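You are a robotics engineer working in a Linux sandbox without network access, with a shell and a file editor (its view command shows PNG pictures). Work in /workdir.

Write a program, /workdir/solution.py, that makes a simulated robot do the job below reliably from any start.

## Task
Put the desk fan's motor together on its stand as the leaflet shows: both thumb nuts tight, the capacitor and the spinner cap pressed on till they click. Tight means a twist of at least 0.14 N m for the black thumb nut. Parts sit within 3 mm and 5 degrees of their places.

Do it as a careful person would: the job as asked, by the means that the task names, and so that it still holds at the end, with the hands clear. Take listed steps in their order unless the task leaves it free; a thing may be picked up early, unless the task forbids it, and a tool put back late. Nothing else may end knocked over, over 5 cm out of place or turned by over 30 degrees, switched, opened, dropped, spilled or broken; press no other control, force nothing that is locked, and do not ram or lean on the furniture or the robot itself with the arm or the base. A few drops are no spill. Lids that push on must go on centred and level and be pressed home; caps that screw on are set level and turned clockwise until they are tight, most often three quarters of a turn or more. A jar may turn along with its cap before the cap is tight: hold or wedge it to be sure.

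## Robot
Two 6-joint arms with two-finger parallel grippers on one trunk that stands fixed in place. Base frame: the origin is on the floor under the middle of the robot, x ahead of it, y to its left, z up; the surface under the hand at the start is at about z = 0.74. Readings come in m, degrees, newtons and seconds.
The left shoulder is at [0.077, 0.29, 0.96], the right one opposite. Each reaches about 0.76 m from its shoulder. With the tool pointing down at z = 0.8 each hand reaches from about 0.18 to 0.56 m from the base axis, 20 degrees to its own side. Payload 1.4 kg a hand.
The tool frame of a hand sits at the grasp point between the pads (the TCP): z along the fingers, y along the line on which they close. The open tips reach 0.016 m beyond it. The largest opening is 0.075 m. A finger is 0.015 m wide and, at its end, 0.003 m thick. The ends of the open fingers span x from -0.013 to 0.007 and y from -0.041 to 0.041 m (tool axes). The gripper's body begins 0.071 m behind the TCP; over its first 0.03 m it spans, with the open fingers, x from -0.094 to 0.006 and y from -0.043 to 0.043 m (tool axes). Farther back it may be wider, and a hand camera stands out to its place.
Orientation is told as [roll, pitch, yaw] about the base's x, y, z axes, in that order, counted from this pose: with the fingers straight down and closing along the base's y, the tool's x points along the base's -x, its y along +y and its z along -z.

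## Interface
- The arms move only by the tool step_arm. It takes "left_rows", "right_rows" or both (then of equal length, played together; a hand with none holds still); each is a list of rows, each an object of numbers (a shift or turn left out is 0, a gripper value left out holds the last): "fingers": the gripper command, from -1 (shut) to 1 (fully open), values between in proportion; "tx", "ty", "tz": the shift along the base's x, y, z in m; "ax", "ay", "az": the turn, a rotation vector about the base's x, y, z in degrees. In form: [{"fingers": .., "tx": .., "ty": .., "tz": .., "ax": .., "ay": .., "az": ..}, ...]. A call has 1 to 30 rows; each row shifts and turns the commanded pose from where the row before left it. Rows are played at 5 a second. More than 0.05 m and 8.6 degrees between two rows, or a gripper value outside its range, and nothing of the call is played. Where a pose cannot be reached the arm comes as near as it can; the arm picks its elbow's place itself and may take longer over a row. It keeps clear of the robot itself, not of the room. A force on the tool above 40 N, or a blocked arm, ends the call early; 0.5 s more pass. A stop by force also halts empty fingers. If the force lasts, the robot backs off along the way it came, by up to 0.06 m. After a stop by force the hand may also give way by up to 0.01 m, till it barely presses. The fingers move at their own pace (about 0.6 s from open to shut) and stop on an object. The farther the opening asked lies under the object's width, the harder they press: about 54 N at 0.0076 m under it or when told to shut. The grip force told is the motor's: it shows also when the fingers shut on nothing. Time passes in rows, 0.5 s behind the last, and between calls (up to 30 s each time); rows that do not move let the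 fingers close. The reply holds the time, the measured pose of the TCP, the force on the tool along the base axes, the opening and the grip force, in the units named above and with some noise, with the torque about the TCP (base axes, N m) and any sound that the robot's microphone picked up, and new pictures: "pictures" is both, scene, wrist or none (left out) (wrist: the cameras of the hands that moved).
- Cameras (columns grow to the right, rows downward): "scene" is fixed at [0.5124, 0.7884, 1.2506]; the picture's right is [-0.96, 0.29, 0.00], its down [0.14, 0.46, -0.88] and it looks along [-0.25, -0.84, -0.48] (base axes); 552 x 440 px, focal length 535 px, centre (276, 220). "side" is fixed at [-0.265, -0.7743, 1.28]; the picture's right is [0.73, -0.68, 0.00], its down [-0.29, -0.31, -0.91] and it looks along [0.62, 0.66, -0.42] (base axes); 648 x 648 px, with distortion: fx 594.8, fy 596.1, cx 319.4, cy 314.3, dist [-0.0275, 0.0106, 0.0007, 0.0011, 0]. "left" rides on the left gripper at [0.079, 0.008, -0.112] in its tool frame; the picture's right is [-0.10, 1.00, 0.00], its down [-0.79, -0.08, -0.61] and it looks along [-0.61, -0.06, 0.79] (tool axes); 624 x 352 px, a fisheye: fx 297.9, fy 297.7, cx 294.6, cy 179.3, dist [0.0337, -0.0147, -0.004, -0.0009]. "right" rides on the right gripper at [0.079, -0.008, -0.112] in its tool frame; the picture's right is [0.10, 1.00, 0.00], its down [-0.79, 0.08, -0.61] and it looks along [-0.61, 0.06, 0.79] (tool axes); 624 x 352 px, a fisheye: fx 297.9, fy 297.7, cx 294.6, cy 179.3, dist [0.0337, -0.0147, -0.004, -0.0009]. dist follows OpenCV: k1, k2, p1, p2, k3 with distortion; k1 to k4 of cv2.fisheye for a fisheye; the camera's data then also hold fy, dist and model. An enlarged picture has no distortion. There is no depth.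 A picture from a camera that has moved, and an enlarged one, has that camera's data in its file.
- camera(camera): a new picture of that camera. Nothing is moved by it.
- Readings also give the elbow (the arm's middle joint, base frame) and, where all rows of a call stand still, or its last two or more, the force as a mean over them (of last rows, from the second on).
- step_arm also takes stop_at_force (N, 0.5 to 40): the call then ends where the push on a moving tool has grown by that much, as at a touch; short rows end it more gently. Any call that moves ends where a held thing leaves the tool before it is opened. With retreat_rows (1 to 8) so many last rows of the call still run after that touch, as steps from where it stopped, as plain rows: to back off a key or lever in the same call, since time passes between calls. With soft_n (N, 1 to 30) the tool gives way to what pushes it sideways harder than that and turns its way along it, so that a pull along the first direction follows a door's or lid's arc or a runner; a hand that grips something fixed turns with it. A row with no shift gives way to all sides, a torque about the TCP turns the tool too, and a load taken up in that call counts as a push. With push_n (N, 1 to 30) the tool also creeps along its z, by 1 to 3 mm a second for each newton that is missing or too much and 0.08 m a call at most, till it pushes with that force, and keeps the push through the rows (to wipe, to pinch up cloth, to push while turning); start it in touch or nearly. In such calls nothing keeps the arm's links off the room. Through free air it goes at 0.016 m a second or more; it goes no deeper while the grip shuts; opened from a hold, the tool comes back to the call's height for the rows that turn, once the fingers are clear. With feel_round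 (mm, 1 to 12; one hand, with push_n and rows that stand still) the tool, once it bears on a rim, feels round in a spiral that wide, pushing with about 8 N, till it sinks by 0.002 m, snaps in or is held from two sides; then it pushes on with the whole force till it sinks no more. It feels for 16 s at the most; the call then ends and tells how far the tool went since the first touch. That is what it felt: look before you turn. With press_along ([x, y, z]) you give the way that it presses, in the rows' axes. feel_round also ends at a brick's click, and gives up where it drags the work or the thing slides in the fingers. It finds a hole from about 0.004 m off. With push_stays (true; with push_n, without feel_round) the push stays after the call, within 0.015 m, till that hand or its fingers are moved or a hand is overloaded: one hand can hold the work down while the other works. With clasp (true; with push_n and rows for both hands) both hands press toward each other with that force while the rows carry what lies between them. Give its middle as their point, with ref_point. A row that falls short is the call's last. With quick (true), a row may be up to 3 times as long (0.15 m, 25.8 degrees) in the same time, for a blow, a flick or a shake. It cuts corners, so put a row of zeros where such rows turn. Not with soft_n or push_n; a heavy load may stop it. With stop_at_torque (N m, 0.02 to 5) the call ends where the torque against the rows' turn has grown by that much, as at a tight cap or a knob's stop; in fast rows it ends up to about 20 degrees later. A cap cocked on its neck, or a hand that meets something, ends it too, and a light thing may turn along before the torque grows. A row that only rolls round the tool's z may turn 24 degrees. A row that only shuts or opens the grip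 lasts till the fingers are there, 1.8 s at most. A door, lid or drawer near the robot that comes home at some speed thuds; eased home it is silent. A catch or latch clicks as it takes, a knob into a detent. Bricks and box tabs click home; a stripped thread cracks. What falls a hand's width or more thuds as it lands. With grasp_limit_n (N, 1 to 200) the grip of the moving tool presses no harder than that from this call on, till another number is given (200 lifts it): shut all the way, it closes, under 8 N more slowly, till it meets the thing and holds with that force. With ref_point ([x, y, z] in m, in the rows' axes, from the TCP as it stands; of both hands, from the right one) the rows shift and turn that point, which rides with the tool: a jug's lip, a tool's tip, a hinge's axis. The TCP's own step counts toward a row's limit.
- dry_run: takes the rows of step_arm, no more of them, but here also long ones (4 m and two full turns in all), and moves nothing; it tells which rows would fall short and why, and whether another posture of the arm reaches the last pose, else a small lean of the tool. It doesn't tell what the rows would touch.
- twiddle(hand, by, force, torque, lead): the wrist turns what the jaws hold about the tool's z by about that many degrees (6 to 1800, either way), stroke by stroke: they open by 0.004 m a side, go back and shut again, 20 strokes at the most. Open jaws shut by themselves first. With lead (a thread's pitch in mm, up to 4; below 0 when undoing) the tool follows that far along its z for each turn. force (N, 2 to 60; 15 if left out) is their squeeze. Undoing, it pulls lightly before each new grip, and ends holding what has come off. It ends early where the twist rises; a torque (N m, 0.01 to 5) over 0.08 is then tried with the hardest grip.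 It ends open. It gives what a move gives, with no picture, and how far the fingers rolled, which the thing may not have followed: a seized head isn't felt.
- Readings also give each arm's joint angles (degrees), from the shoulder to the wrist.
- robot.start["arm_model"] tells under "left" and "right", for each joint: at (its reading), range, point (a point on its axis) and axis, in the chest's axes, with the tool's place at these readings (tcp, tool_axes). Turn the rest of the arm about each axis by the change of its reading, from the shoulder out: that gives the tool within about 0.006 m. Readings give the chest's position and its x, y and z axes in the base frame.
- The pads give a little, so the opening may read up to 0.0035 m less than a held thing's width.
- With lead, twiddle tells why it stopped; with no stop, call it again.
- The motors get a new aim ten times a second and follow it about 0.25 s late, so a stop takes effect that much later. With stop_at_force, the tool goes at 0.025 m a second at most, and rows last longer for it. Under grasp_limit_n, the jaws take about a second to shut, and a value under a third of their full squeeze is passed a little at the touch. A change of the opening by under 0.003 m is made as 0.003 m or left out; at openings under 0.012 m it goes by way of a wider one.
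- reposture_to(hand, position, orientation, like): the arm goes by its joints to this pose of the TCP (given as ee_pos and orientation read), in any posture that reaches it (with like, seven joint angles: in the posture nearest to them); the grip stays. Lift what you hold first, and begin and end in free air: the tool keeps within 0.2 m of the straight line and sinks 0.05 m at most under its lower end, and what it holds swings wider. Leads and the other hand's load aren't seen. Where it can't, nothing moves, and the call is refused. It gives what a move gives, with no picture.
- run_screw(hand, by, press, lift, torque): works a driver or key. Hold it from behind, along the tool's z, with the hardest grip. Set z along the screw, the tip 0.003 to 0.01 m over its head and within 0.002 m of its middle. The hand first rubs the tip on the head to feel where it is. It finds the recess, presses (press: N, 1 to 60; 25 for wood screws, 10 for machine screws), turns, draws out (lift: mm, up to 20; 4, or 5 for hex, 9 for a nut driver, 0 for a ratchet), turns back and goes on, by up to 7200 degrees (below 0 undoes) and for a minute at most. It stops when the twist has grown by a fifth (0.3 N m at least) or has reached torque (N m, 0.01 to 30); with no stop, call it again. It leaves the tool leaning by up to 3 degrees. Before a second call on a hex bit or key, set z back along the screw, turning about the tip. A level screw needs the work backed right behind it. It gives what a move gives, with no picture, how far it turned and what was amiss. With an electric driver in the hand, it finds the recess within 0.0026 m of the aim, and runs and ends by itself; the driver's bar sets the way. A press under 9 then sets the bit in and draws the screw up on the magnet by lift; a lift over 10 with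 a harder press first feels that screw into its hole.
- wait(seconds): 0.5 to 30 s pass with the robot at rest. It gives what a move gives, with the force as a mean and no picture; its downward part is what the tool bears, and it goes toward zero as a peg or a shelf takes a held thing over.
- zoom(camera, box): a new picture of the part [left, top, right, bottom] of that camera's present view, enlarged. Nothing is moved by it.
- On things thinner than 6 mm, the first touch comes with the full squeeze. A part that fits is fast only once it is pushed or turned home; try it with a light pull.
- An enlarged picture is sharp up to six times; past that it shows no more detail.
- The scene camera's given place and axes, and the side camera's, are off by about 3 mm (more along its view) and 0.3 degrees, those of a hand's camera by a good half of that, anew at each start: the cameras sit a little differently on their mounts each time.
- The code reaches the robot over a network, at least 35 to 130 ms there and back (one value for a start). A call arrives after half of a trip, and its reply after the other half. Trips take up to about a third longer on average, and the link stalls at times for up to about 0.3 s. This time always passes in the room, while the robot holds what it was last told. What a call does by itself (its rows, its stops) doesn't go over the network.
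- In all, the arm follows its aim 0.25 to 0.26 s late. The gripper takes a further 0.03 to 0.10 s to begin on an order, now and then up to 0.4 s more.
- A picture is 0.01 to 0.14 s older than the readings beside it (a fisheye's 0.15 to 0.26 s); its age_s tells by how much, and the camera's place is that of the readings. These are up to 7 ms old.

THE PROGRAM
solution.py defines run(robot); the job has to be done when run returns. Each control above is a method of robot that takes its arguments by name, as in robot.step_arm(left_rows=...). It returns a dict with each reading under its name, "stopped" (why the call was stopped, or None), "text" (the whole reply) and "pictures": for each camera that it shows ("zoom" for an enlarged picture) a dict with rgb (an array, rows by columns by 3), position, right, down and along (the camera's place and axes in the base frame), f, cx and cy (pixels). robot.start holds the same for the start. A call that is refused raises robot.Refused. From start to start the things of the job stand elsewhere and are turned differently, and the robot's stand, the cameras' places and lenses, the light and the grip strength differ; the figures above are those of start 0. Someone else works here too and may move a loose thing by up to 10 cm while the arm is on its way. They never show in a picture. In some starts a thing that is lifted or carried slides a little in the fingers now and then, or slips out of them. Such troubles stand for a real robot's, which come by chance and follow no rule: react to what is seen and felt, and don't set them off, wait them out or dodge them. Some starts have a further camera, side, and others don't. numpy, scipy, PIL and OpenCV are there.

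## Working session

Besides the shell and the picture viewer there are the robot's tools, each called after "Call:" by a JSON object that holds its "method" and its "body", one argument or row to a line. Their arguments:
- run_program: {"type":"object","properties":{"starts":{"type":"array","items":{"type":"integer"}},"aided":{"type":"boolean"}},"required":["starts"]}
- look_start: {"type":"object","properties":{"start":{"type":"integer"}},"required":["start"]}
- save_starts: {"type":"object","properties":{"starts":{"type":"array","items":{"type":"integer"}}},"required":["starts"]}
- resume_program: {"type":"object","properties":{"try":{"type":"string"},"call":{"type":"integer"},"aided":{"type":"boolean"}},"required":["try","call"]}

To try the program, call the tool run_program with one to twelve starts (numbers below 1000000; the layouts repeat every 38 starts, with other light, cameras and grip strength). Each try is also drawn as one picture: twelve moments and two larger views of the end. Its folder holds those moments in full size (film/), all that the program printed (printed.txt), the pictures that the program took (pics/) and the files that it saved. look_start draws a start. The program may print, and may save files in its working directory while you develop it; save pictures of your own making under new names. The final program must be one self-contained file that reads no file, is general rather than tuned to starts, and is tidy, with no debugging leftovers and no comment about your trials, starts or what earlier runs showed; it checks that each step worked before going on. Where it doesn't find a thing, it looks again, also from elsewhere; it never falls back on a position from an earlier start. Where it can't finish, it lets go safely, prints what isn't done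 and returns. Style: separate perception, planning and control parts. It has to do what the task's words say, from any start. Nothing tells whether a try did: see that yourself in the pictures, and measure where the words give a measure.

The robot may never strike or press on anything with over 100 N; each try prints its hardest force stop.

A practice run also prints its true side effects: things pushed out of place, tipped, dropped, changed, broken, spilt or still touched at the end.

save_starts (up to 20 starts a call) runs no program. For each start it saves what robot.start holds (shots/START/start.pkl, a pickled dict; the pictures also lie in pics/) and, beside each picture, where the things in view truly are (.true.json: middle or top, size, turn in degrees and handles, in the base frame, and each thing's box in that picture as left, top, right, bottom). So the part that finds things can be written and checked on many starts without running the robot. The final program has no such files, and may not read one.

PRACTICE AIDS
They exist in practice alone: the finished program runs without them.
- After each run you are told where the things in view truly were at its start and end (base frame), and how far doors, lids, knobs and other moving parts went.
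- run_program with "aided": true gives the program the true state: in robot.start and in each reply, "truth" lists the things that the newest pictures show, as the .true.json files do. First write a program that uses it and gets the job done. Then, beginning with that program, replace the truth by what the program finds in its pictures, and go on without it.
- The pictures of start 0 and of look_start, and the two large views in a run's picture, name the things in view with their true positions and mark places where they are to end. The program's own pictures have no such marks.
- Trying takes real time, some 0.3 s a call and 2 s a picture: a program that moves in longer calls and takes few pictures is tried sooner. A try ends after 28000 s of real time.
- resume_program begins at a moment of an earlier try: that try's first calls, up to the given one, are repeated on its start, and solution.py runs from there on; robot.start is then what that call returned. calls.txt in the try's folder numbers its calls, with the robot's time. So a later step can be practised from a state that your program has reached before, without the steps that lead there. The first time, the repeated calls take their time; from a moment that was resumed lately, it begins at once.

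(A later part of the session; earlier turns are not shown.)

```bash
cd /workdir && ls -la . src dev runs && cat src/00_head.py src/10_solid.py
```

```text
.:
total 44
drwxr-xr-x  9 agent agent 4096 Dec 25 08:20 .
drwxr-xr-x 22 root  root  4096 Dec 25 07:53 ..
drwxr-xr-x  2 agent agent 4096 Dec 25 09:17 dev
drwxr-xr-x  2 agent agent 4096 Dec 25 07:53 pics
drwxr-xr-x 12 agent agent 4096 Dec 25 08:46 runs
drwxr-xr-x 40 agent agent 4096 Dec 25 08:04 shots
-rw-r--r--  1 agent agent 6826 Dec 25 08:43 solution.py
drwxr-xr-x  2 agent agent 4096 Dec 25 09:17 src
drwxr-xr-x  3 agent agent 4096 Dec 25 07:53 start0
drwxr-xr-x  2 agent agent 4096 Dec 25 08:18 v

dev:
total 420
drwxr-xr-x 2 agent agent  4096 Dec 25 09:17 .
drwxr-xr-x 9 agent agent  4096 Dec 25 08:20 ..
-rw-r--r-- 1 agent agent  1895 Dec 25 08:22 ba.py
-rw-r--r-- 1 agent agent  3766 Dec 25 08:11 base.py
-rw-r--r-- 1 agent agent  1183 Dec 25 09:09 blade.pkl
-rw-r--r-- 1 agent agent   671 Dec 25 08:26 bush.pkl
-rw-r--r-- 1 agent agent  1593 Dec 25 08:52 cal1.py
-rw-r--r-- 1 agent agent  2288 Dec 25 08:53 cal2.py
-rw-r--r-- 1 agent agent  2405 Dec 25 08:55 cal3.py
-rw-r--r-- 1 agent agent  3003 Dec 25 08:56 cal4.py
-rw-r--r-- 1 agent agent 31150 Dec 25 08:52 cal_0.pkl
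-rw-r--r-- 1 agent agent 31168 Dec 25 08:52 cal_12.pkl
-rw-r--r-- 1 agent agent 30865 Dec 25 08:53 cal_17.pkl
-rw-r--r-- 1 agent agent 30580 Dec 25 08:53 cal_2.pkl
-rw-r--r-- 1 agent agent 31162 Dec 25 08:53 cal_34.pkl
-rw-r--r-- 1 agent agent 30996 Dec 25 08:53 cal_6.pkl
-rw-r--r-- 1 agent agent   694 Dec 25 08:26 capac.pkl
-rw-r--r-- 1 agent agent   671 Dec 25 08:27 collar.pkl
-rw-r--r-- 1 agent agent  1152 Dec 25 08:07 e1.py
-rw-r--r-- 1 agent agent  2136 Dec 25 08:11 e2.py
-rw-r--r-- 1 agent agent  3706 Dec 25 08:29 e3.py
-rw-r--r-- 1 agent agent  3060 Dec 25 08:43 e4.py
-rw-r--r-- 1 agent agent   968 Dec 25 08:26 err0.py
-rw-r--r-- 1 agent agent   499 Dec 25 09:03 finger.pkl
-rw-r--r-- 1 agent agent   472 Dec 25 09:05 finger2.pkl
-rw-r--r-- 1 agent agent   496 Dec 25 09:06 finger3.pkl
-rw-r--r-- 1 agent agent  1173 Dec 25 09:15 fric2.py
-rw-r--r-- 1 agent agent   831 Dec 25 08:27 hub.pkl
-rw-r--r-- 1 agent agent   728 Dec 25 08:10 kin0.py
-rw-r--r-- 1 agent agent  1123 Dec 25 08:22 lib.py
-rw-r--r-- 1 agent agent  3078 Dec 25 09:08 m_blade.py
-rw-r--r-- 1 agent agent  1745 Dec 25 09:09 m_cap.py
-rw-r--r-- 1 agent agent  3736 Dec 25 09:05 m_finger.py
-rw-r--r-- 1 agent agent  1736 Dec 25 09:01 m_finger0.py
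-rw-r--r-- 1 agent agent  2127 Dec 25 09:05 m_finger2.py
-rw-r--r-- 1 agent agent  3215 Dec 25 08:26 m_parts.py
-rw-r--r-- 1 agent agent  1814 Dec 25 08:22 m_stand.py
-rw-r--r-- 1 agent agent   624 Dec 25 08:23 m_stand2.py
-rw-r--r-- 1 agent agent   916 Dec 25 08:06 mont.py
-rw-r--r-- 1 agent agent   671 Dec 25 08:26 nut.pkl
-rw-r--r-- 1 agent agent   773 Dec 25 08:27 rotor.pkl
-rw-r--r-- 1 agent agent   889 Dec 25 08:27 shell.pkl
-rw-r--r-- 1 agent agent   580 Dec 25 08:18 showlog.py
-rw-r--r-- 1 agent agent  1873 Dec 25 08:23 stand.pkl
-rw-r--r-- 1 agent agent  1876 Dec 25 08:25 stand2.pkl
-rw-r--r-- 1 agent agent   900 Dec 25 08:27 stator.pkl
-rw-r--r-- 1 agent agent   494 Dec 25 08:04 summ.py
-rw-r--r-- 1 agent agent 52083 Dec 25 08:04 summ.txt
-rw-r--r-- 1 agent agent   897 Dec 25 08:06 summ2.py
-rw-r--r-- 1 agent agent  1222 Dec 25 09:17 t_kin.py
-rw-r--r-- 1 agent agent  2052 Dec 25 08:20 tri.py

runs:
total 48
drwxr-xr-x 12 agent agent 4096 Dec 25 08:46 .
drwxr-xr-x  9 agent agent 4096 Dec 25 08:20 ..
drwxr-xr-x  4 agent agent 4096 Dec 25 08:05 003_start0
drwxr-xr-x  4 agent agent 4096 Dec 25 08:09 004_start0
drwxr-xr-x  4 agent agent 4096 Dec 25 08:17 005_start0
drwxr-xr-x  4 agent agent 4096 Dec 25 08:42 006_start4
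drwxr-xr-x  4 agent agent 4096 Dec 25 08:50 007_start0
drwxr-xr-x  4 agent agent 4096 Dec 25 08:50 007_start12
drwxr-xr-x  4 agent agent 4096 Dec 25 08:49 007_start17
drwxr-xr-x  4 agent agent 4096 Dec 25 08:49 007_start2
drwxr-xr-x  4 agent agent 4096 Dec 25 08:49 007_start34
drwxr-xr-x  4 agent agent 4096 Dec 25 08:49 007_start6

src:
total 48
drwxr-xr-x 2 agent agent  4096 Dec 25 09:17 .
drwxr-xr-x 9 agent agent  4096 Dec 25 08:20 ..
-rw-r--r-- 1 agent agent  3601 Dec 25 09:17 00_head.py
-rw-r--r-- 1 agent agent  7147 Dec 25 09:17 10_solid.py
-rw-r--r-- 1 agent agent  6462 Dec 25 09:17 15_things.py
-rw-r--r-- 1 agent agent 11705 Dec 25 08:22 20_fit.py
-rw-r--r-- 1 agent agent  6947 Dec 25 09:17 30_kin.py
"""Puts the desk fan's motor together on its stand, in the order of the leaflet.

The parts of the program, from top to bottom:
  geometry    rotations and rigid poses (4 x 4 matrices, metres)
  shapes      the stand, the parts and the hand as convex solids with round holes
  perception  finds the parts by colour and fits their shapes to the edges in the pictures
  arm model   kinematics, and the error of the readings as learnt from the pictures
  planning    chooses views, grasps and paths that are in reach and clear
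  control     moves the arms and takes the pictures
  the job     the steps of the leaflet, each checked before the next
"""
import functools
import itertools

import cv2
import numpy as np
from scipy.spatial import ConvexHull
from scipy.spatial.transform import Rotation

MM = 0.001
UP = np.array([0.0, 0.0, 1.0])


# ======================================================================================
# Geometry
# ======================================================================================

def unit(v):
    v = np.asarray(v, float)
    return v / np.maximum(np.linalg.norm(v, axis=-1, keepdims=True), 1e-12)


def turn(vector):
    """Rotation matrix of a rotation vector in radians."""
    return cv2.Rodrigues(np.asarray(vector, float).reshape(3, 1))[0]


def turns(axis, radians):
    """Rotation matrices about one unit axis, for an array of angles."""
    cross = np.cross(np.eye(3), axis)
    radians = np.asarray(radians, float)[..., None, None]
    return np.eye(3) + np.sin(radians) * cross + (1 - np.cos(radians)) * (cross @ cross)


def turn_vector(rotation):
    return Rotation.from_matrix(rotation).as_rotvec()


def about(axis, degrees):
    return turn(unit(axis) * np.radians(degrees))


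def yawed(degrees):
    return about(UP, degrees)


def swing(a, b):
    """The smallest rotation that takes direction a to direction b."""
    a, b = unit(a), unit(b)
    axis = np.cross(a, b)
    if np.linalg.norm(axis) < 1e-9:
        axis = np.cross(a, np.eye(3)[np.argmin(np.abs(a))])
    return about(axis, angle_between(a, b))


def angle_between(a, b):
    return float(np.degrees(np.arccos(np.clip(unit(a) @ unit(b), -1, 1))))


def heading(v):
    return float(np.degrees(np.arctan2(v[1], v[0])))


def wrap(degrees, period=360.0):
    return (degrees + period / 2) % period - period / 2


def pose(position=(0, 0, 0), rotation=None):
    """One pose, or a stack of them."""
    position, rotation = np.asarray(position, float), np.eye(3) if rotation is None else np.asarray(rotation)
    out = np.zeros(np.broadcast_shapes(position.shape[:-1], rotation.shape[:-2]) + (4, 4))
    out[..., :3, :3], out[..., :3, 3], out[..., 3, 3] = rotation, position, 1
    return out


def inverse(T):
    back = np.swapaxes(T[..., :3, :3], -1, -2)
    return pose(-np.einsum("...ij,...j->...i", back, T[..., :3, 3]), back)


def carry(T, points):
    """Points (or one point) moved by a pose, or by each pose of a stack."""
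    points = np.asarray(points, float)
    origin = T[..., None, :3, 3] if points.ndim > 1 else T[..., :3, 3]
    return points @ np.swapaxes(T[..., :3, :3], -1, -2) + origin


def shifted(T, shift):
    return pose(T[..., :3, 3] + shift, T[..., :3, :3])


def nudged(T, twist):
    """T shifted by twist[:3] and turned about its own origin by twist[3:]."""
    return pose(T[:3, 3] + twist[:3], turn(twist[3:]) @ T[:3, :3])


def twist_between(A, B):
    """The twist with nudged(A, twist) == B."""
    return np.r_[B[:3, 3] - A[:3, 3], turn_vector(B[:3, :3] @ A[:3, :3].T)]


def tilt_of(T):
    return angle_between(T[:3, 2], UP)


# ======================================================================================
# Shapes
# ======================================================================================

class Solid:
    """A convex body, given by points in mm, with round holes (x, y, radius) along z.

    It keeps points on its edges with the normals of the two faces that meet there. An edge
    shows in a picture where it is sharp or where it lies on the outline. A solid of weight 0
    only hides what is behind it. A sheet has no edges but the line through its points.
    """

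    def __init__(self, points, holes=(), weight=1.0, spacing=1.5, sheet=False):
        points = np.asarray(points, float) * MM
        hull = ConvexHull(points)
        self.corners = points[hull.vertices]
        self.planes = hull.equations[np.unique(hull.equations.round(6) + 0.0, axis=0, return_index=True)[1]]
        self.holes = np.array(holes, float).reshape(-1, 3) * MM
        self.centre = (points.min(0) + points.max(0)) / 2
        self.half = points.max(0) - self.centre
        self.radius = np.linalg.norm(points - self.centre, axis=1).max()
        normals = hull.equations[:, :3]
        lines = []
        for face, (triangle, neighbours) in enumerate(zip(hull.simplices, hull.neighbors)):
            for k, other in enumerate(neighbours):
                if other > face and normals[face] @ normals[other] < 1 - 1e-8:
                    lines.append((points[triangle[k - 1]], points[triangle[k - 2]], normals[face], normals[other]))
        if sheet:
            lines = [(a, b, UP, -UP) for a, b in zip(points, points[1:])]
        for x, y, r in self.holes:
            count = int(np.clip(r / MM * 6, 20, 60))
            for side, z in ((1, points[:, 2].max()), (-1, points[:, 2].min())):
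                rim = ring(r * (1 + 3.3 / count ** 2), z, x, y, count)
                for a, b in zip(rim, np.roll(rim, 1, axis=0)):
                    lines.append((a, b, side * UP, unit([x, y, z] - (a + b) / 2)))
        rows = []
        for a, b, first, second in lines:
            length = np.linalg.norm(b - a)
            count = int(np.ceil(length / (spacing * MM)))
            rows += [np.r_[a + (b - a) * (k + 0.5) / count, (b - a) / length, first, second, weight * length / count]
                     for k in range(count)]
        self.edges = np.array(rows).reshape(-1, 13)

    def blocks(self, points, eye):
        """Whether the body stands between each point and the eye."""
        rays = eye - points
        lengths = np.linalg.norm(rays, axis=1)
        rays = rays / lengths[:, None]
        result = np.zeros(len(points), bool)
        near = np.flatnonzero(np.linalg.norm(np.cross(self.centre - points, rays), axis=1) < self.radius)
        if len(near) == 0:
            return result
        start, rays = points[near], rays[near]
        slope = rays @ self.planes[:, :3].T
        height = start @ self.planes[:, :3].T + self.planes[:, 3] + 0.08 * MM
        reach = -height / np.where(np.abs(slope) < 1e-9, 1e-9, slope)
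        enter = np.maximum(np.where(slope < -1e-9, reach, -np.inf).max(1), 0.0)
        leave = np.minimum(np.where(slope >= -1e-9, reach, np.inf).min(1), lengths[near])
        hit = leave > enter
        leave = np.where(hit, leave, enter)
        for x, y, r in self.holes:
            ends = [np.linalg.norm((start + rays * t[:, None])[:, :2] - (x, y), axis=1) for t in (enter, leave)]
            hit &= np.maximum(*ends) > r + 0.08 * MM
        result[near] = hit
        return result

    def distance(self, points):
        """A lower bound of each point's distance from the body; negative inside."""
        return (points @ self.planes[:, :3].T + self.planes[:, 3]).max(1)


class Shape:
    """A rigid thing made of solids. Its probes are the points that stand for it in tests of clearance."""

    def __init__(self, solids, probe_spacing=3 * MM):
        self.solids = list(solids)
        self.corners = np.vstack([s.corners for s in self.solids])
        self.centre = (self.corners.min(0) + self.corners.max(0)) / 2
        self.radius = np.linalg.norm(self.corners - self.centre, axis=1).max()
        edges = np.vstack([s.edges for s in self.solids])
        self.probes = edges[np.unique(np.round(edges[:, :3] / probe_spacing), axis=0, return_index=True)[1], :3]
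        edges = edges[edges[:, 12] > 0]
        self.points, self.tangents = edges[:, 0:3], edges[:, 3:6]
        self.first, self.second, self.lengths = edges[:, 6:9], edges[:, 9:12], edges[:, 12]
        self.sharp = np.einsum("ij,ij->i", self.first, self.second) < 0.75

    def blocks(self, points, eye):
        hidden = np.zeros(len(points), bool)
        for solid in self.solids:
            free = np.flatnonzero(~hidden)
            hidden[free] = solid.blocks(points[free], eye)
        return hidden

    def distance(self, points, most):
        """Each point's distance from the shape, as far as it is less than most."""
        result = np.full(len(points), most)
        near = np.flatnonzero(np.linalg.norm(points - self.centre, axis=1) < self.radius + most)
        for solid in self.solids if len(near) else []:
            index = near[np.all(np.abs(points[near] - solid.centre) < solid.half + most, axis=1)]
            result[index] = np.minimum(result[index], solid.distance(points[index]))
        return result

    def edges_seen_from(self, eye):
        """Indices of the edge points that show from the eye (given in the shape's own frame)."""
        rays = eye - self.points
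        first = np.einsum("ij,ij->i", rays, self.first) > 0
        second = np.einsum("ij,ij->i", rays, self.second) > 0
        index = np.flatnonzero((first != second) | (self.sharp & first))
        return index[~self.blocks(self.points[index], eye)]


def ring(radius, z, x=0.0, y=0.0, count=36):
    angles = (np.arange(count) + 0.5) * 2 * np.pi / count
    return np.c_[x + radius * np.cos(angles), y + radius * np.sin(angles), np.full(count, z)]


def lathe(profile, x=0.0, y=0.0, bore=0.0, count=36, **options):
    """A round solid from (radius, z) pairs."""
    points = np.vstack([ring(r * (1 + 3.3 / count ** 2), z, x, y, count) for r, z in profile])
    return Solid(points, [(x, y, bore)] if bore else (), **options)


def cylinder(radius, bottom, top, x=0.0, y=0.0, **options):
    return lathe([(radius, bottom), (radius, top)], x, y, **options)


def box(xs, ys, zs, **options):
    return Solid(list(itertools.product(xs, ys, zs)), **options)


def slab(half, corner, bottom, top, **options):
    """A square plate with rounded corners."""
    spots = itertools.product((corner - half, half - corner), repeat=2)
    return Solid(np.vstack([ring(corner * 1.008, z, x, y, 24) for x, y in spots for z in (bottom, top)]), **options)


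def rounded_box(xs, ys, zs, radius, **options):
    ball = np.vstack([ring(np.cos(a), np.sin(a), count=12) for a in np.radians(np.arange(-75, 76, 30))])
    ball = radius * ball / np.abs(ball).max(0)
    spots = itertools.product(*[(low + radius, high - radius) for low, high in (xs, ys, zs)])
    return Solid(np.vstack([ball + spot for spot in spots]), **options)
```

```bash
cd /workdir && cat src/15_things.py src/20_fit.py src/30_kin.py
```

```text
def corner_spots(half=25.5):
    return list(itertools.product((half, -half), repeat=2))


def stand_shape():
    """The stand, seen from the motor's axis on the table; x points to the capacitor's clip."""
    solids = [rounded_box((-60, 85), (-55, 55), (0, 12), 2.7), slab(31, 4.7, 12, 15.4),
              cylinder(12, 15.4, 23, bore=7.9, count=48)]
    solids += [cylinder(5.15, 15.4, 35, x, y) for x, y in corner_spots()]
    tip = [(2.4 * np.cos(a), 82.6 + 2.4 * np.sin(a)) for a in np.radians([0, 20, 40, 60, 80])]
    for s in (1, -1):
        solids += [lathe([(2.4, 35)] + tip, 25.5 * s, 25.5 * s, count=24),
                   box((29.4 * s, 31.1 * s), (-21, 21), (15.4, 21.5)),
                   box((-21, 21), (29.4 * s, 31.1 * s), (15.4, 21.5)),
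                   box((49.4, 71), (19 * s, 21.85 * s), (12, 18.7)),
                   box((49.4, 52.3), (9.1 * s, 19 * s), (12, 18.7)),
                   box((68.1, 71), (9.1 * s, 19 * s), (12, 18.7))]
    return Shape(solids)


def stator_shape():
    holes = [(x, y, 3.1) for x, y in corner_spots()] + [(0, 0, 18.25)]
    return Shape([slab(31, 5.2, 0, 18, holes=holes), cylinder(27, 18, 26, bore=19, weight=0),
                  cylinder(27, -8, 0, bore=19, weight=0)])


def rotor_shape():
    return Shape([lathe([(3, 0), (3.9, 1), (3.9, 16)], weight=0.3), cylinder(17, 16, 34, count=48),
                  cylinder(3.9, 34, 68.6), lathe([(2.95, 68.6), (2.95, 104), (2, 105)])])


def shell_shape():
    vents = [(19 * np.cos(a), 19 * np.sin(a), 3.87) for a in np.radians(np.arange(22.5, 360, 45))]
    solids = [slab(31, 5, 13, 16, holes=[(x, y, 3.1) for x, y in corner_spots()] + vents + [(0, 0, 4.3)]),
              cylinder(9, 16, 21, bore=4.3)]
    solids += [cylinder(5.4, 0, 13, x, y, bore=3.1, weight=0.5) for x, y in corner_spots()]
    for s in (1, -1):
        solids += [box((29.2 * s, 31 * s), (-21, 21), (4, 13), weight=0.5),
                   box((-21, 21), (29.2 * s, 31 * s), (4, 13), weight=0.5)]
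    return Shape(solids)


def blade_shape():
    rim = np.array([(15.5, 7, 15), (30.4, 17.4, 15), (40.3, 27.9, 15.2), (46.8, 32.5, 15.3), (54.9, 34.4, 15.5),
                    (66, 31.4, 15.4), (82, 11.1, 11.1), (79.8, -18.3, 6.7), (61.8, -39.1, 3.5), (49, -43.1, 3.5),
                    (38.4, -41.9, 3.4), (31, -37.3, 3.3), (24.6, -30.2, 3.3), (13.2, -11, 3.4)])
    return Shape([cylinder(17, 0, 26, bore=3.25, count=48)]
                 + [Solid(rim @ yawed(a).T, weight=0.15, sheet=True) for a in (0, 120, 240)])


def finger_solids(side, gap):
    """A finger in the tool's frame: its tip, its shank and its foot."""
    def section(z, back, inner, front_outer, back_outer):
        corners = [(6.7, inner), (6.7, front_outer), (back, inner), (back, back_outer)]
        return [(x, side * (gap / MM / 2 + y), z) for x, y in corners]

    end = [(x, side * (gap / MM / 2 + y), 16) for x in (-3.3, 5.5) for y in (0.7, 2.0)]
    knee, root = section(-13.2, -31, 0.8, 7.6, 4.1), section(-56, -68, 3, 25.7, 8)
    solids = [Solid(end + section(15, -4.3, 0.5, 2.6, 1.5) + knee, spacing=1.0), Solid(knee + root, spacing=3),
              Solid(root + section(-71, -94, 3, 25.7, 14), weight=0, spacing=6)]
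    for solid in solids[:2]:
        solid.edges[np.min(np.abs(solid.edges[:, 2:3] / MM - (-13.2, -56)), axis=1) < 0.01, 12] = 0
    return solids


@functools.lru_cache(maxsize=None)
def hand_of_gap(millimetres):
    body = [box((-94, 7), (-50, 50), (-101, -70), weight=0, spacing=10),
            cylinder(33, -170, -101, -44, weight=0, spacing=12, count=12),
            box((-90, 10), (-40, 40), (-275, -170), weight=0, spacing=20),
            box((-15, 80), (-14, 14), (-145, -125), weight=0, spacing=10)]
    fingers = finger_solids(1, millimetres * MM) + finger_solids(-1, millimetres * MM)
    shape = Shape(fingers + body)
    shape.sharp[:] = False
    return shape


def hand_shape(gap):
    """The hand in the tool's frame, without its camera."""
    return hand_of_gap(round(gap / MM * 2) / 2)


CAMERA_BODY = Shape([lathe([(12, -146), (22, -132), (22, -116), (12, -102)], 88, 0, count=8, weight=0, spacing=8)])
ROBOT_SHELF = Shape([box((-100, 150), (-420, 420), (835, 890), weight=0, spacing=10)])


class Kind:
    """A kind of thing. Lengths come in mm.

    fold: how many turns about its z look alike (0: it is round). two_way: it is the same upside down.
    seats: where it belongs on the stand. mouth: how far over a seat it begins to engage.
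    widths: across x and y where it is gripped. holds: the heights on it where the pads may take it.
    """

    def __init__(self, name, shape, fold, two_way=False, seats=(), mouth=0, widths=(), holds=()):
        self.name, self.shape, self.fold, self.two_way = name, shape, fold, two_way
        self.seats = [pose(np.array(seat) * MM) for seat in seats]
        self.mouth, self.widths, self.holds = mouth * MM, np.array(widths) * MM, np.array(holds) * MM


STAND = Kind("stand", stand_shape(), 1)
BUSH = Kind("bush", Shape([cylinder(7, 0, 16, bore=4.2, count=48)]), 0, True,
            seats=[(0, 0, 15)], mouth=8, widths=(14, 14), holds=(11, 13, 8))
STATOR = Kind("stator", stator_shape(), 4, True, seats=[(0, 0, 35)], mouth=50, widths=(62, 62), holds=(8, 11))
ROTOR = Kind("rotor", rotor_shape(), 0, seats=[(0, 0, 15)], mouth=30, widths=(7.8, 7.8), holds=(56, 62))
COLLAR = Kind("collar", Shape([cylinder(7, 0, 11, bore=4.3, count=48)]), 0, True,
              seats=[(0, 0, 49)], mouth=71, widths=(14, 14), holds=(5.5, 7.5))
SHELL = Kind("shell", shell_shape(), 4, seats=[(0, 0, 53)], mouth=54, widths=(62, 62), holds=(8, 11))
NUT = Kind("thumb nut", Shape([cylinder(9.8, 3, 13, bore=2.85, count=48), cylinder(5.9, 0, 3, bore=2.85)]), 0,
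           seats=[(25.5, 25.5, 69), (-25.5, -25.5, 69)], mouth=16, widths=(20, 20), holds=(7, 9))
CAPACITOR = Kind("capacitor", Shape([rounded_box((-7, 7), (-18, 18), (0, 25), 1.6)]), 2,
                 seats=[(60.2, 0, 12)], mouth=7, widths=(14, 36), holds=(13, 17))
BLADE = Kind("fan blade", blade_shape(), 3, seats=[(0, 0, 84)], mouth=36, widths=(34, 34), holds=(20.5, 22))
CAP = Kind("spinner cap", Shape([lathe([(12, 0), (11.4, 15), (8.3, 18.9), (5.7, 19.9), (0.3, 21)])]), 0,
           seats=[(0, 0, 110)], mouth=10, widths=(23.4, 23.4), holds=(8, 11))
SMALL_BOARD = Kind("small board", Shape([box((-70, 70), (-135, 135), (0, 8), spacing=3)]), 2)
LARGE_BOARD = Kind("large board", Shape([box((-100, 100), (-145, 145), (0, 8), spacing=3)]), 2)
# ======================================================================================
# Perception
# ======================================================================================

class Picture:
    """A picture with its lens and the pose of its camera (x right, y down, z ahead)."""

    def __init__(self, data):
        self.rgb = data.get("rgb")
        axes = np.array([data["right"], data["down"], data["along"]], float).T
        self.pose = pose(data["position"], Rotation.from_matrix(axes).as_matrix())
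        self.focal = np.array([data["f"], data.get("fy", data["f"])], float)
        self.centre = np.array([data["cx"], data["cy"]], float) - 0.5
        self.fisheye = data.get("model") == "fisheye"
        self.dist = np.array(data.get("dist", np.zeros(5)), float)
        self.size = np.array(self.rgb.shape[1::-1])
        self.blockers = []
        self._gradients = {}

    @property
    def eye(self):
        return self.pose[:3, 3]

    def _bend(self, r):
        """Distance from the picture's centre, in focal lengths, of a ray r = tan(angle) off the axis."""
        k = self.dist
        if self.fisheye:
            a = np.arctan(r)
            return a * (1 + k[0] * a ** 2 + k[1] * a ** 4 + k[2] * a ** 6 + k[3] * a ** 8)
        return r * (1 + k[0] * r ** 2 + k[1] * r ** 4)

    def project(self, points):
        local = (np.atleast_2d(points) - self.eye) @ self.pose[:3, :3]
        flat = local[:, :2] / np.maximum(local[:, 2:], 1e-4)
        r = np.maximum(np.linalg.norm(flat, axis=1, keepdims=True), 1e-9)
        return self.centre + self.focal * flat * self._bend(r) / r

    def rays(self, pixels):
        flat = (np.atleast_2d(pixels) - self.centre) / self.focal
        bent = np.maximum(np.linalg.norm(flat, axis=1, keepdims=True), 1e-9)
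        table = np.tan(np.linspace(0, 1.4, 4000))
        r = np.interp(bent, self._bend(table), table)
        return unit(np.c_[flat * r / bent, np.ones(len(flat))]) @ self.pose[:3, :3].T

    def at_height(self, pixels, z):
        """Where the rays through these pixels meet the level z."""
        rays = self.rays(pixels)
        return self.eye + rays * (z - self.eye[2]) / np.minimum(rays[:, 2:], -0.02)

    def contains(self, pixels, margin=2):
        return np.all((pixels >= margin) & (pixels <= self.size - 1 - margin), axis=1)

    def pixels_per_metre(self, point):
        across = unit(np.cross(point - self.eye, self.pose[:3, 1]))
        return float(np.linalg.norm(np.diff(self.project([point, point + MM * across]), axis=0)) / MM)

    def hidden(self, points, others=()):
        """Whether the hands or the other things, as (shape, pose), hide these points."""
        result = np.zeros(len(points), bool)
        for shape, T in list(self.blockers) + list(others):
            back = inverse(T)
            result |= shape.blocks(carry(back, points), carry(back, self.eye))
        return result

    def gradients(self, blur=1.0):
        """Products of the colour gradients (xx, xy, yy), in units of the picture's grain."""
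        if blur not in self._gradients:
            image = cv2.GaussianBlur(np.sqrt(self.rgb.astype(np.float32) + 12), (0, 0), blur)
            gx = cv2.Scharr(image, cv2.CV_32F, 1, 0, scale=1 / 32)
            gy = cv2.Scharr(image, cv2.CV_32F, 0, 1, scale=1 / 32)
            tensor = np.dstack([(gx * gx).sum(2), (gx * gy).sum(2), (gy * gy).sum(2)])
            grain = max(np.percentile(tensor[::3, ::3, 0] + tensor[::3, ::3, 2], 35), (0.025 / blur) ** 2)
            self._gradients[blur] = (tensor / grain).astype(np.float32)
        return self._gradients[blur]


def edge_strength(tensor, normals):
    """From 0 to 1: how clearly the picture has an edge across these normals. Also the plain gradient."""
    nx, ny = normals[..., 0], normals[..., 1]
    across = np.maximum(tensor[..., 0] * nx * nx + 2 * tensor[..., 1] * nx * ny + tensor[..., 2] * ny * ny, 1e-9)
    aligned = across / (tensor[..., 0] + tensor[..., 2] + 1e-6)
    return across / (across + 12.0) * np.clip((aligned - 0.7) / 0.2, 0, 1), np.sqrt(across)


class Outline:
    """The edges of a shape at a pose as they would show in a picture."""

    def __init__(self, picture, shape, T, others=(), most=700):
        index = shape.edges_seen_from(carry(inverse(T), picture.eye))
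        pixels = picture.project(carry(T, shape.points[index]))
        whole = shape.lengths[index].sum()
        index = index[picture.contains(pixels, 3)]
        index = index[~picture.hidden(carry(T, shape.points[index]), others)]
        self.share = shape.lengths[index].sum() / max(whole, 1e-9)
        self.index = index[::1 + len(index) // most]
        self.picture, self.shape = picture, shape
        self.place(T)

    def place(self, T):
        self.points = carry(T, self.shape.points[self.index])
        self.pixels = self.picture.project(self.points)
        tangents = self.shape.tangents[self.index] @ T[:3, :3].T
        along = self.picture.project(self.points + 1e-4 * tangents) - self.pixels
        self.normals = unit(along[:, ::-1] * (1, -1))
        self.weights = np.linalg.norm(along, axis=1) / 1e-4 * self.shape.lengths[self.index]

    def slopes(self):
        """How far each edge point moves across its edge, in pixels for a metre along each axis."""
        moved = [self.picture.project(self.points + 1e-4 * axis) - self.pixels for axis in np.eye(3)]
        return np.einsum("kij,ij->ik", np.array(moved), self.normals) / 1e-4

    def matches(self, reach, blur=1.0):
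        """Offsets and strengths of the picture's edges along each normal, within reach pixels."""
        steps = np.arange(-np.ceil(reach) - 1, np.ceil(reach) + 1.1, max(0.5, blur / 2))
        grid = (self.pixels[:, None] + steps[None, :, None] * self.normals[:, None]).astype(np.float32)
        tensor = cv2.remap(self.picture.gradients(blur), grid[..., 0], grid[..., 1], cv2.INTER_LINEAR)
        strength, size = edge_strength(tensor, self.normals[:, None])
        before, here, after = size[:, :-2], size[:, 1:-1], size[:, 2:]
        peak = (here > before) & (here >= after)
        finer = 0.5 * (before - after) / np.minimum(before - 2 * here + after, -1e-9)
        strength = np.where(peak, strength[:, 1:-1] * (here / (size.max(1, keepdims=True) + 1e-9)) ** 0.3, 0)
        offsets = steps[1:-1] + np.where(peak, finer, 0) * (steps[1] - steps[0])
        best = np.argsort(-strength, axis=1)[:, :4]
        return np.take_along_axis(offsets, best, 1), np.take_along_axis(strength, best, 1)

    def support(self, tolerance=1.2):
        """For each edge point, from 0 to 1: how well the picture bears it out."""
        offsets, strength = self.matches(3 * tolerance)
        return (strength * np.exp(-0.5 * (offsets / tolerance) ** 2)).max(1)


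class Fit:
    """A pose found in pictures, how well its edges are borne out (score, 0 to 1), the share of them
    that is in view, and the information matrix of its twist."""

    def __init__(self, T, score=0.0, share=0.0, information=None):
        self.pose, self.score, self.share = T, score, share
        self.information = np.zeros((6, 6)) if information is None else information


def spread(shift, tilt, spin=None, frame=None):
    """Information matrix of a twist that is known to within shift (m), tilt and spin (degrees)."""
    turns = np.broadcast_to(tilt, 2).tolist() + [tilt if spin is None else spin]
    sigma = np.r_[np.broadcast_to(shift, 3), np.radians(turns)]
    axes = np.kron(np.eye(2), np.eye(3) if frame is None else frame)
    return axes @ np.diag(sigma ** -2.0) @ axes.T


def fit_edges(pictures, shape, T, reach, belief=None, others=()):
    """Moves the shape from the pose T, which is up to reach (m) off, onto the edges in the pictures.

    belief is (pose, information matrix): what is known of the pose without the pictures.
    """
    believed, firmness = belief or (T, spread(0.03, 15))
    scales = [picture.pixels_per_metre(T[:3, 3]) for picture in pictures]
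    widths = [max(reach * max(scales) / 2, 1.5)]
    while widths[-1] > 0.9:
        widths.append(max(widths[-1] * 0.55, 0.8))
    outlines, information = [], np.zeros((6, 6))
    for stage, widest in enumerate(widths + [0.8]):
        if stage % 2 == 0 or stage == len(widths):
            outlines = [Outline(picture, shape, T, others) for picture in pictures]
        terms = []
        for outline, scale in zip(outlines, scales):
            if len(outline.index) < 8:
                continue
            width = max(widest * scale / max(scales), 0.8)
            outline.place(T)
            slopes = outline.slopes()
            jacobian = np.c_[slopes, np.cross(outline.points - T[:3, 3], slopes)]
            terms.append((jacobian, outline.weights, width, *outline.matches(2.5 * width, 2.0 if width > 4 else 1.0)))
        if not terms:
            return Fit(T)
        twist, lead = np.zeros(6), twist_between(T, believed)
        for _ in range(8):
            information, pull = np.zeros((6, 6)), firmness @ lead
            for jacobian, weights, width, offsets, strength in terms:
                odds = strength * np.exp(-0.5 * ((offsets - (jacobian @ twist)[:, None]) / width) ** 2)
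                odds *= (weights / (12 * width ** 2) / (odds.sum(1) + 0.15))[:, None]
                information += jacobian.T @ (jacobian * odds.sum(1)[:, None])
                pull += jacobian.T @ (odds * offsets).sum(1)
            twist = np.linalg.solve(information + firmness, pull)
        T = nudged(T, twist)
    outlines = [outline for outline in outlines if len(outline.index) >= 8]
    for outline in outlines:
        outline.place(T)
    score = np.average(np.concatenate([outline.support() for outline in outlines]),
                       weights=np.concatenate([outline.weights for outline in outlines]))
    return Fit(T, float(score), max(outline.share for outline in outlines), information)


def slide_outlines(picture, shape, guesses, reach, others=(), keep=4, grain=0.5 * MM):
    """Slides the outline of each guess over the picture by up to reach (m); gives the best poses."""
    scale = picture.pixels_per_metre(guesses[0][:3, 3])
    cell = max(2, int(round(grain * scale)))
    span = int(np.ceil(reach * scale / cell))
    tensor = picture.gradients(1.0 if cell < 4 else 2.0)
    maps = []
    for angle in np.arange(12) * np.pi / 12:
        strength, size = edge_strength(tensor, np.array([np.cos(angle), np.sin(angle)], np.float32))
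        strength = cv2.dilate(strength * size / (size + 4), np.ones((cell + 1, cell + 1), np.uint8))
        strength = cv2.GaussianBlur(strength[cell // 2::cell, cell // 2::cell], (0, 0), 0.7)
        maps.append(np.pad(strength - 0.6 * cv2.blur(strength, (11, 11)), span + 1))
    found = []
    for T in guesses:
        outline = Outline(picture, shape, T, others, most=260)
        if len(outline.index) < 12:
            continue
        bins = np.round(np.arctan2(outline.normals[:, 1], outline.normals[:, 0]) * 12 / np.pi).astype(int) % 12
        total = np.zeros((2 * span + 1, 2 * span + 1), np.float32)
        for (u, v), k, weight in zip((outline.pixels // cell).astype(int) + 1, bins, outline.weights):
            total += np.float32(weight) * maps[k][v:v + 2 * span + 1, u:u + 2 * span + 1]
        v, u = np.unravel_index(total.argmax(), total.shape)
        old, new = picture.rays(picture.project(T[:3, 3]) + [(0, 0), ((u - span) * cell, (v - span) * cell)])
        moved = pose(picture.eye + new * np.linalg.norm(T[:3, 3] - picture.eye), swing(old, new) @ T[:3, :3])
        found.append((total.max() / outline.weights.sum() * outline.share ** 0.3, moved))
    return [T for _, T in sorted(found, key=lambda item: -item[0])[:keep]]




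# ======================================================================================
# Arm model
# ======================================================================================

TOOL_DOWN = np.diag([-1.0, 1.0, -1.0])


def tool_rotation(yaw, lean=0.0):
    """The tool's axes with the fingers down and leaning away from the camera, then turned by yaw."""
    return turns(UP, np.radians(yaw)) @ turns([0, -1.0, 0], np.radians(lean)) @ TOOL_DOWN


class Chain:
    """The arm as its motors know it: a turning base, three parallel joints and a wrist of two.

    Joint angles are in radians; all methods take one of a kind or a stack.
    """

    def __init__(self, model, chest):
        real = [k for k, axis in enumerate(model["axis"]) if np.linalg.norm(axis) > 0.5]
        self.real = real
        self.at = np.radians(model["at"])[real]
        self.limits = np.radians(model["range"])[real]
        self.points = np.array(model["point"])[real] + chest
        self.axes = unit(np.array(model["axis"])[real])
        self.tool = pose(np.array(model["tcp"]) + chest,
                         Rotation.from_matrix(np.array(model["tool_axes"]).T).as_matrix())
        self.outward = np.cross(self.axes[1], UP)
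        wrist = self.points[4] + self.axes[4] * ((self.points[5] - self.points[4]) @ self.axes[4])
        self.wrist = carry(inverse(self.tool), wrist)
        plane = (np.vstack([self.points[1:4], wrist]) - self.points[0]) @ (self.outward + 1j * UP)
        self.shoulder, self.links = plane[0], np.diff(plane)

    def frames(self, q):
        """The tool's pose, and a point on each joint's axis and its direction."""
        q = np.asarray(q, float)
        T, points, axes = np.broadcast_to(np.eye(4), q.shape[:-1] + (4, 4)), [], []
        for k, (point, axis) in enumerate(zip(self.points, self.axes)):
            points.append(carry(T, point))
            axes.append(T[..., :3, :3] @ axis)
            rotation = turns(axis, q[..., k] - self.at[k])
            T = T @ pose(point - rotation @ point, rotation)
        return T @ self.tool, np.stack(points, -2), np.stack(axes, -2)

    def forward(self, q):
        return self.frames(q)[0]

    def solve(self, T):
        """Joint angles for a tool pose, elbow up, whatever the limits; nan beyond the arm's length."""
        def angle(a, b, axis):
            return np.arctan2(np.cross(a, b) @ axis, np.sum(a * b, -1) - (a @ axis) * (b @ axis))

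        pitch, side, roll = self.axes[3:]
        wrist = carry(T, self.wrist) - self.points[0]
        base = angle(self.outward, wrist, self.axes[0])
        rest = turns(self.axes[0], -base) @ T[..., :3, :3] @ self.tool[:3, :3].T
        pointing = rest @ roll
        level = np.cross(side, pitch) * np.sign(np.cross(side, pitch) @ roll)
        aside = (np.arcsin(np.clip(pointing @ pitch, -1, 1)) * np.sign(np.cross(side, level) @ pitch)
                 - angle(level, roll, side))
        bow = angle(turns(side, aside) @ roll, pointing, pitch)
        spin = angle(side, turns(side, -aside) @ turns(pitch, -bow) @ rest @ side, roll)
        upper, fore, hand = self.links
        span = np.hypot(wrist[..., 0], wrist[..., 1]) + 1j * wrist[..., 2] - self.shoulder - hand * np.exp(-1j * bow)
        cosine = (abs(span) ** 2 + abs(upper) ** 2 - abs(fore) ** 2) / (2 * abs(span) * abs(upper))
        raised = abs(upper) * np.exp(1j * (np.angle(span) + np.arccos(np.where(np.abs(cosine) < 1, cosine, np.nan))))
        with np.errstate(invalid="ignore"):
            first, second = -np.angle(raised / upper), -np.angle((span - raised) / fore)
        q = self.at + np.stack([base, first, second - first, bow - second, aside, spin], -1)
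        middle = self.limits.mean(1)
        return middle + wrap(q - middle, 2 * np.pi)

    def slack(self, q):
        """How far, in degrees, the posture is from a joint's limit or from the stretched elbow."""
        stretched = self.at[2] + np.angle(self.links[1] / self.links[0])
        margins = np.minimum(q - self.limits[:, 0], self.limits[:, 1] - q).min(-1)
        return np.nan_to_num(np.degrees(np.minimum(margins, (q[..., 2] - stretched) / 2 - 0.1)), nan=-90.0)

    def loads(self, q):
        """The torques of the arm's own weight on its joints (N m)."""
        T, points, axes = self.frames(q)
        centres = [(points[..., k, :] + points[..., k + 1, :]) / 2 for k in range(1, 5)] + [carry(T, (-0.035, 0, -0.1))]
        torques = np.zeros(np.shape(q))
        for last, (mass, centre) in enumerate(zip((1.3, 1.0, 0.45, 0.4, 0.75), centres), 2):
            moments = np.cross(centre[..., None, :] - points[..., :last, :], -9.81 * mass * UP)
            torques[..., :last] += np.sum(moments * axes[..., :last, :], -1)
        return torques


class TrueArm:
    """Where the tool really is for given joint readings.

    Its errors: the joints' zeros (6), their give under the arm's weight (4), the play in them, which
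    changes as they move (6), the place of the base (6) and that of the tool on the wrist (6).
    """

    ZERO, GIVE, PLAY, BASE, TOOL = slice(0, 6), slice(6, 10), slice(10, 16), slice(16, 22), slice(22, 28)
    PLAY_SIZE = np.radians([0.14, 0.06, 0.06, 0.12, 0.12, 0.12])

    def __init__(self, chain):
        self.chain = chain
        self.errors = np.zeros(28)
        self.errors[self.GIVE] = np.radians([0.03, 0.03, 0.5, 0.4])
        self.doubt = np.r_[np.radians([1.5, 0.6, 1.0, 3.0, 1.3, 2.6, 0.05, 0.12, 0.45, 0.5]), self.PLAY_SIZE,
                           np.array([6, 4, 3]) * MM, np.radians([0.25, 0.35, 0.1]),
                           np.full(3, 0.6 * MM), np.radians([0.2] * 3)]

    def _bent(self, q):
        bend = self.errors[self.ZERO] + self.errors[self.PLAY]
        return bend + np.r_[0, self.errors[self.GIVE], 0] * self.chain.loads(q)

    def _ends(self):
        foot = self.chain.points[0]
        return nudged(pose(foot), self.errors[self.BASE]) @ pose(-foot), nudged(np.eye(4), self.errors[self.TOOL])

    def forward(self, q):
        base, tool = self._ends()
        return base @ self.chain.forward(q + self._bent(q)) @ tool

    def solve(self, T):
        """The joint readings at which the tool is really at T."""
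        base, tool = self._ends()
        real = self.chain.solve(inverse(base) @ T @ inverse(tool))
        return real - self._bent(real - self._bent(real))

    def slopes(self, q, point):
        """The twist, at a point that rides with the tool, for a unit of each error."""
        def turning(origins, axes):
            return np.r_[np.cross(axes, point - origins).T, axes.T]

        def rigid(origin, axes):
            return np.c_[np.r_[axes.T, np.zeros((3, 3))], turning(origin, axes)]

        T, points, axes = self.chain.frames(q + self._bent(q))
        joints = turning(points, axes)
        return np.c_[joints, (joints * self.chain.loads(q))[:, 1:5], joints,
                     rigid(points[0], np.eye(3)), rigid(T[:3, 3], T[:3, :3].T)]
```

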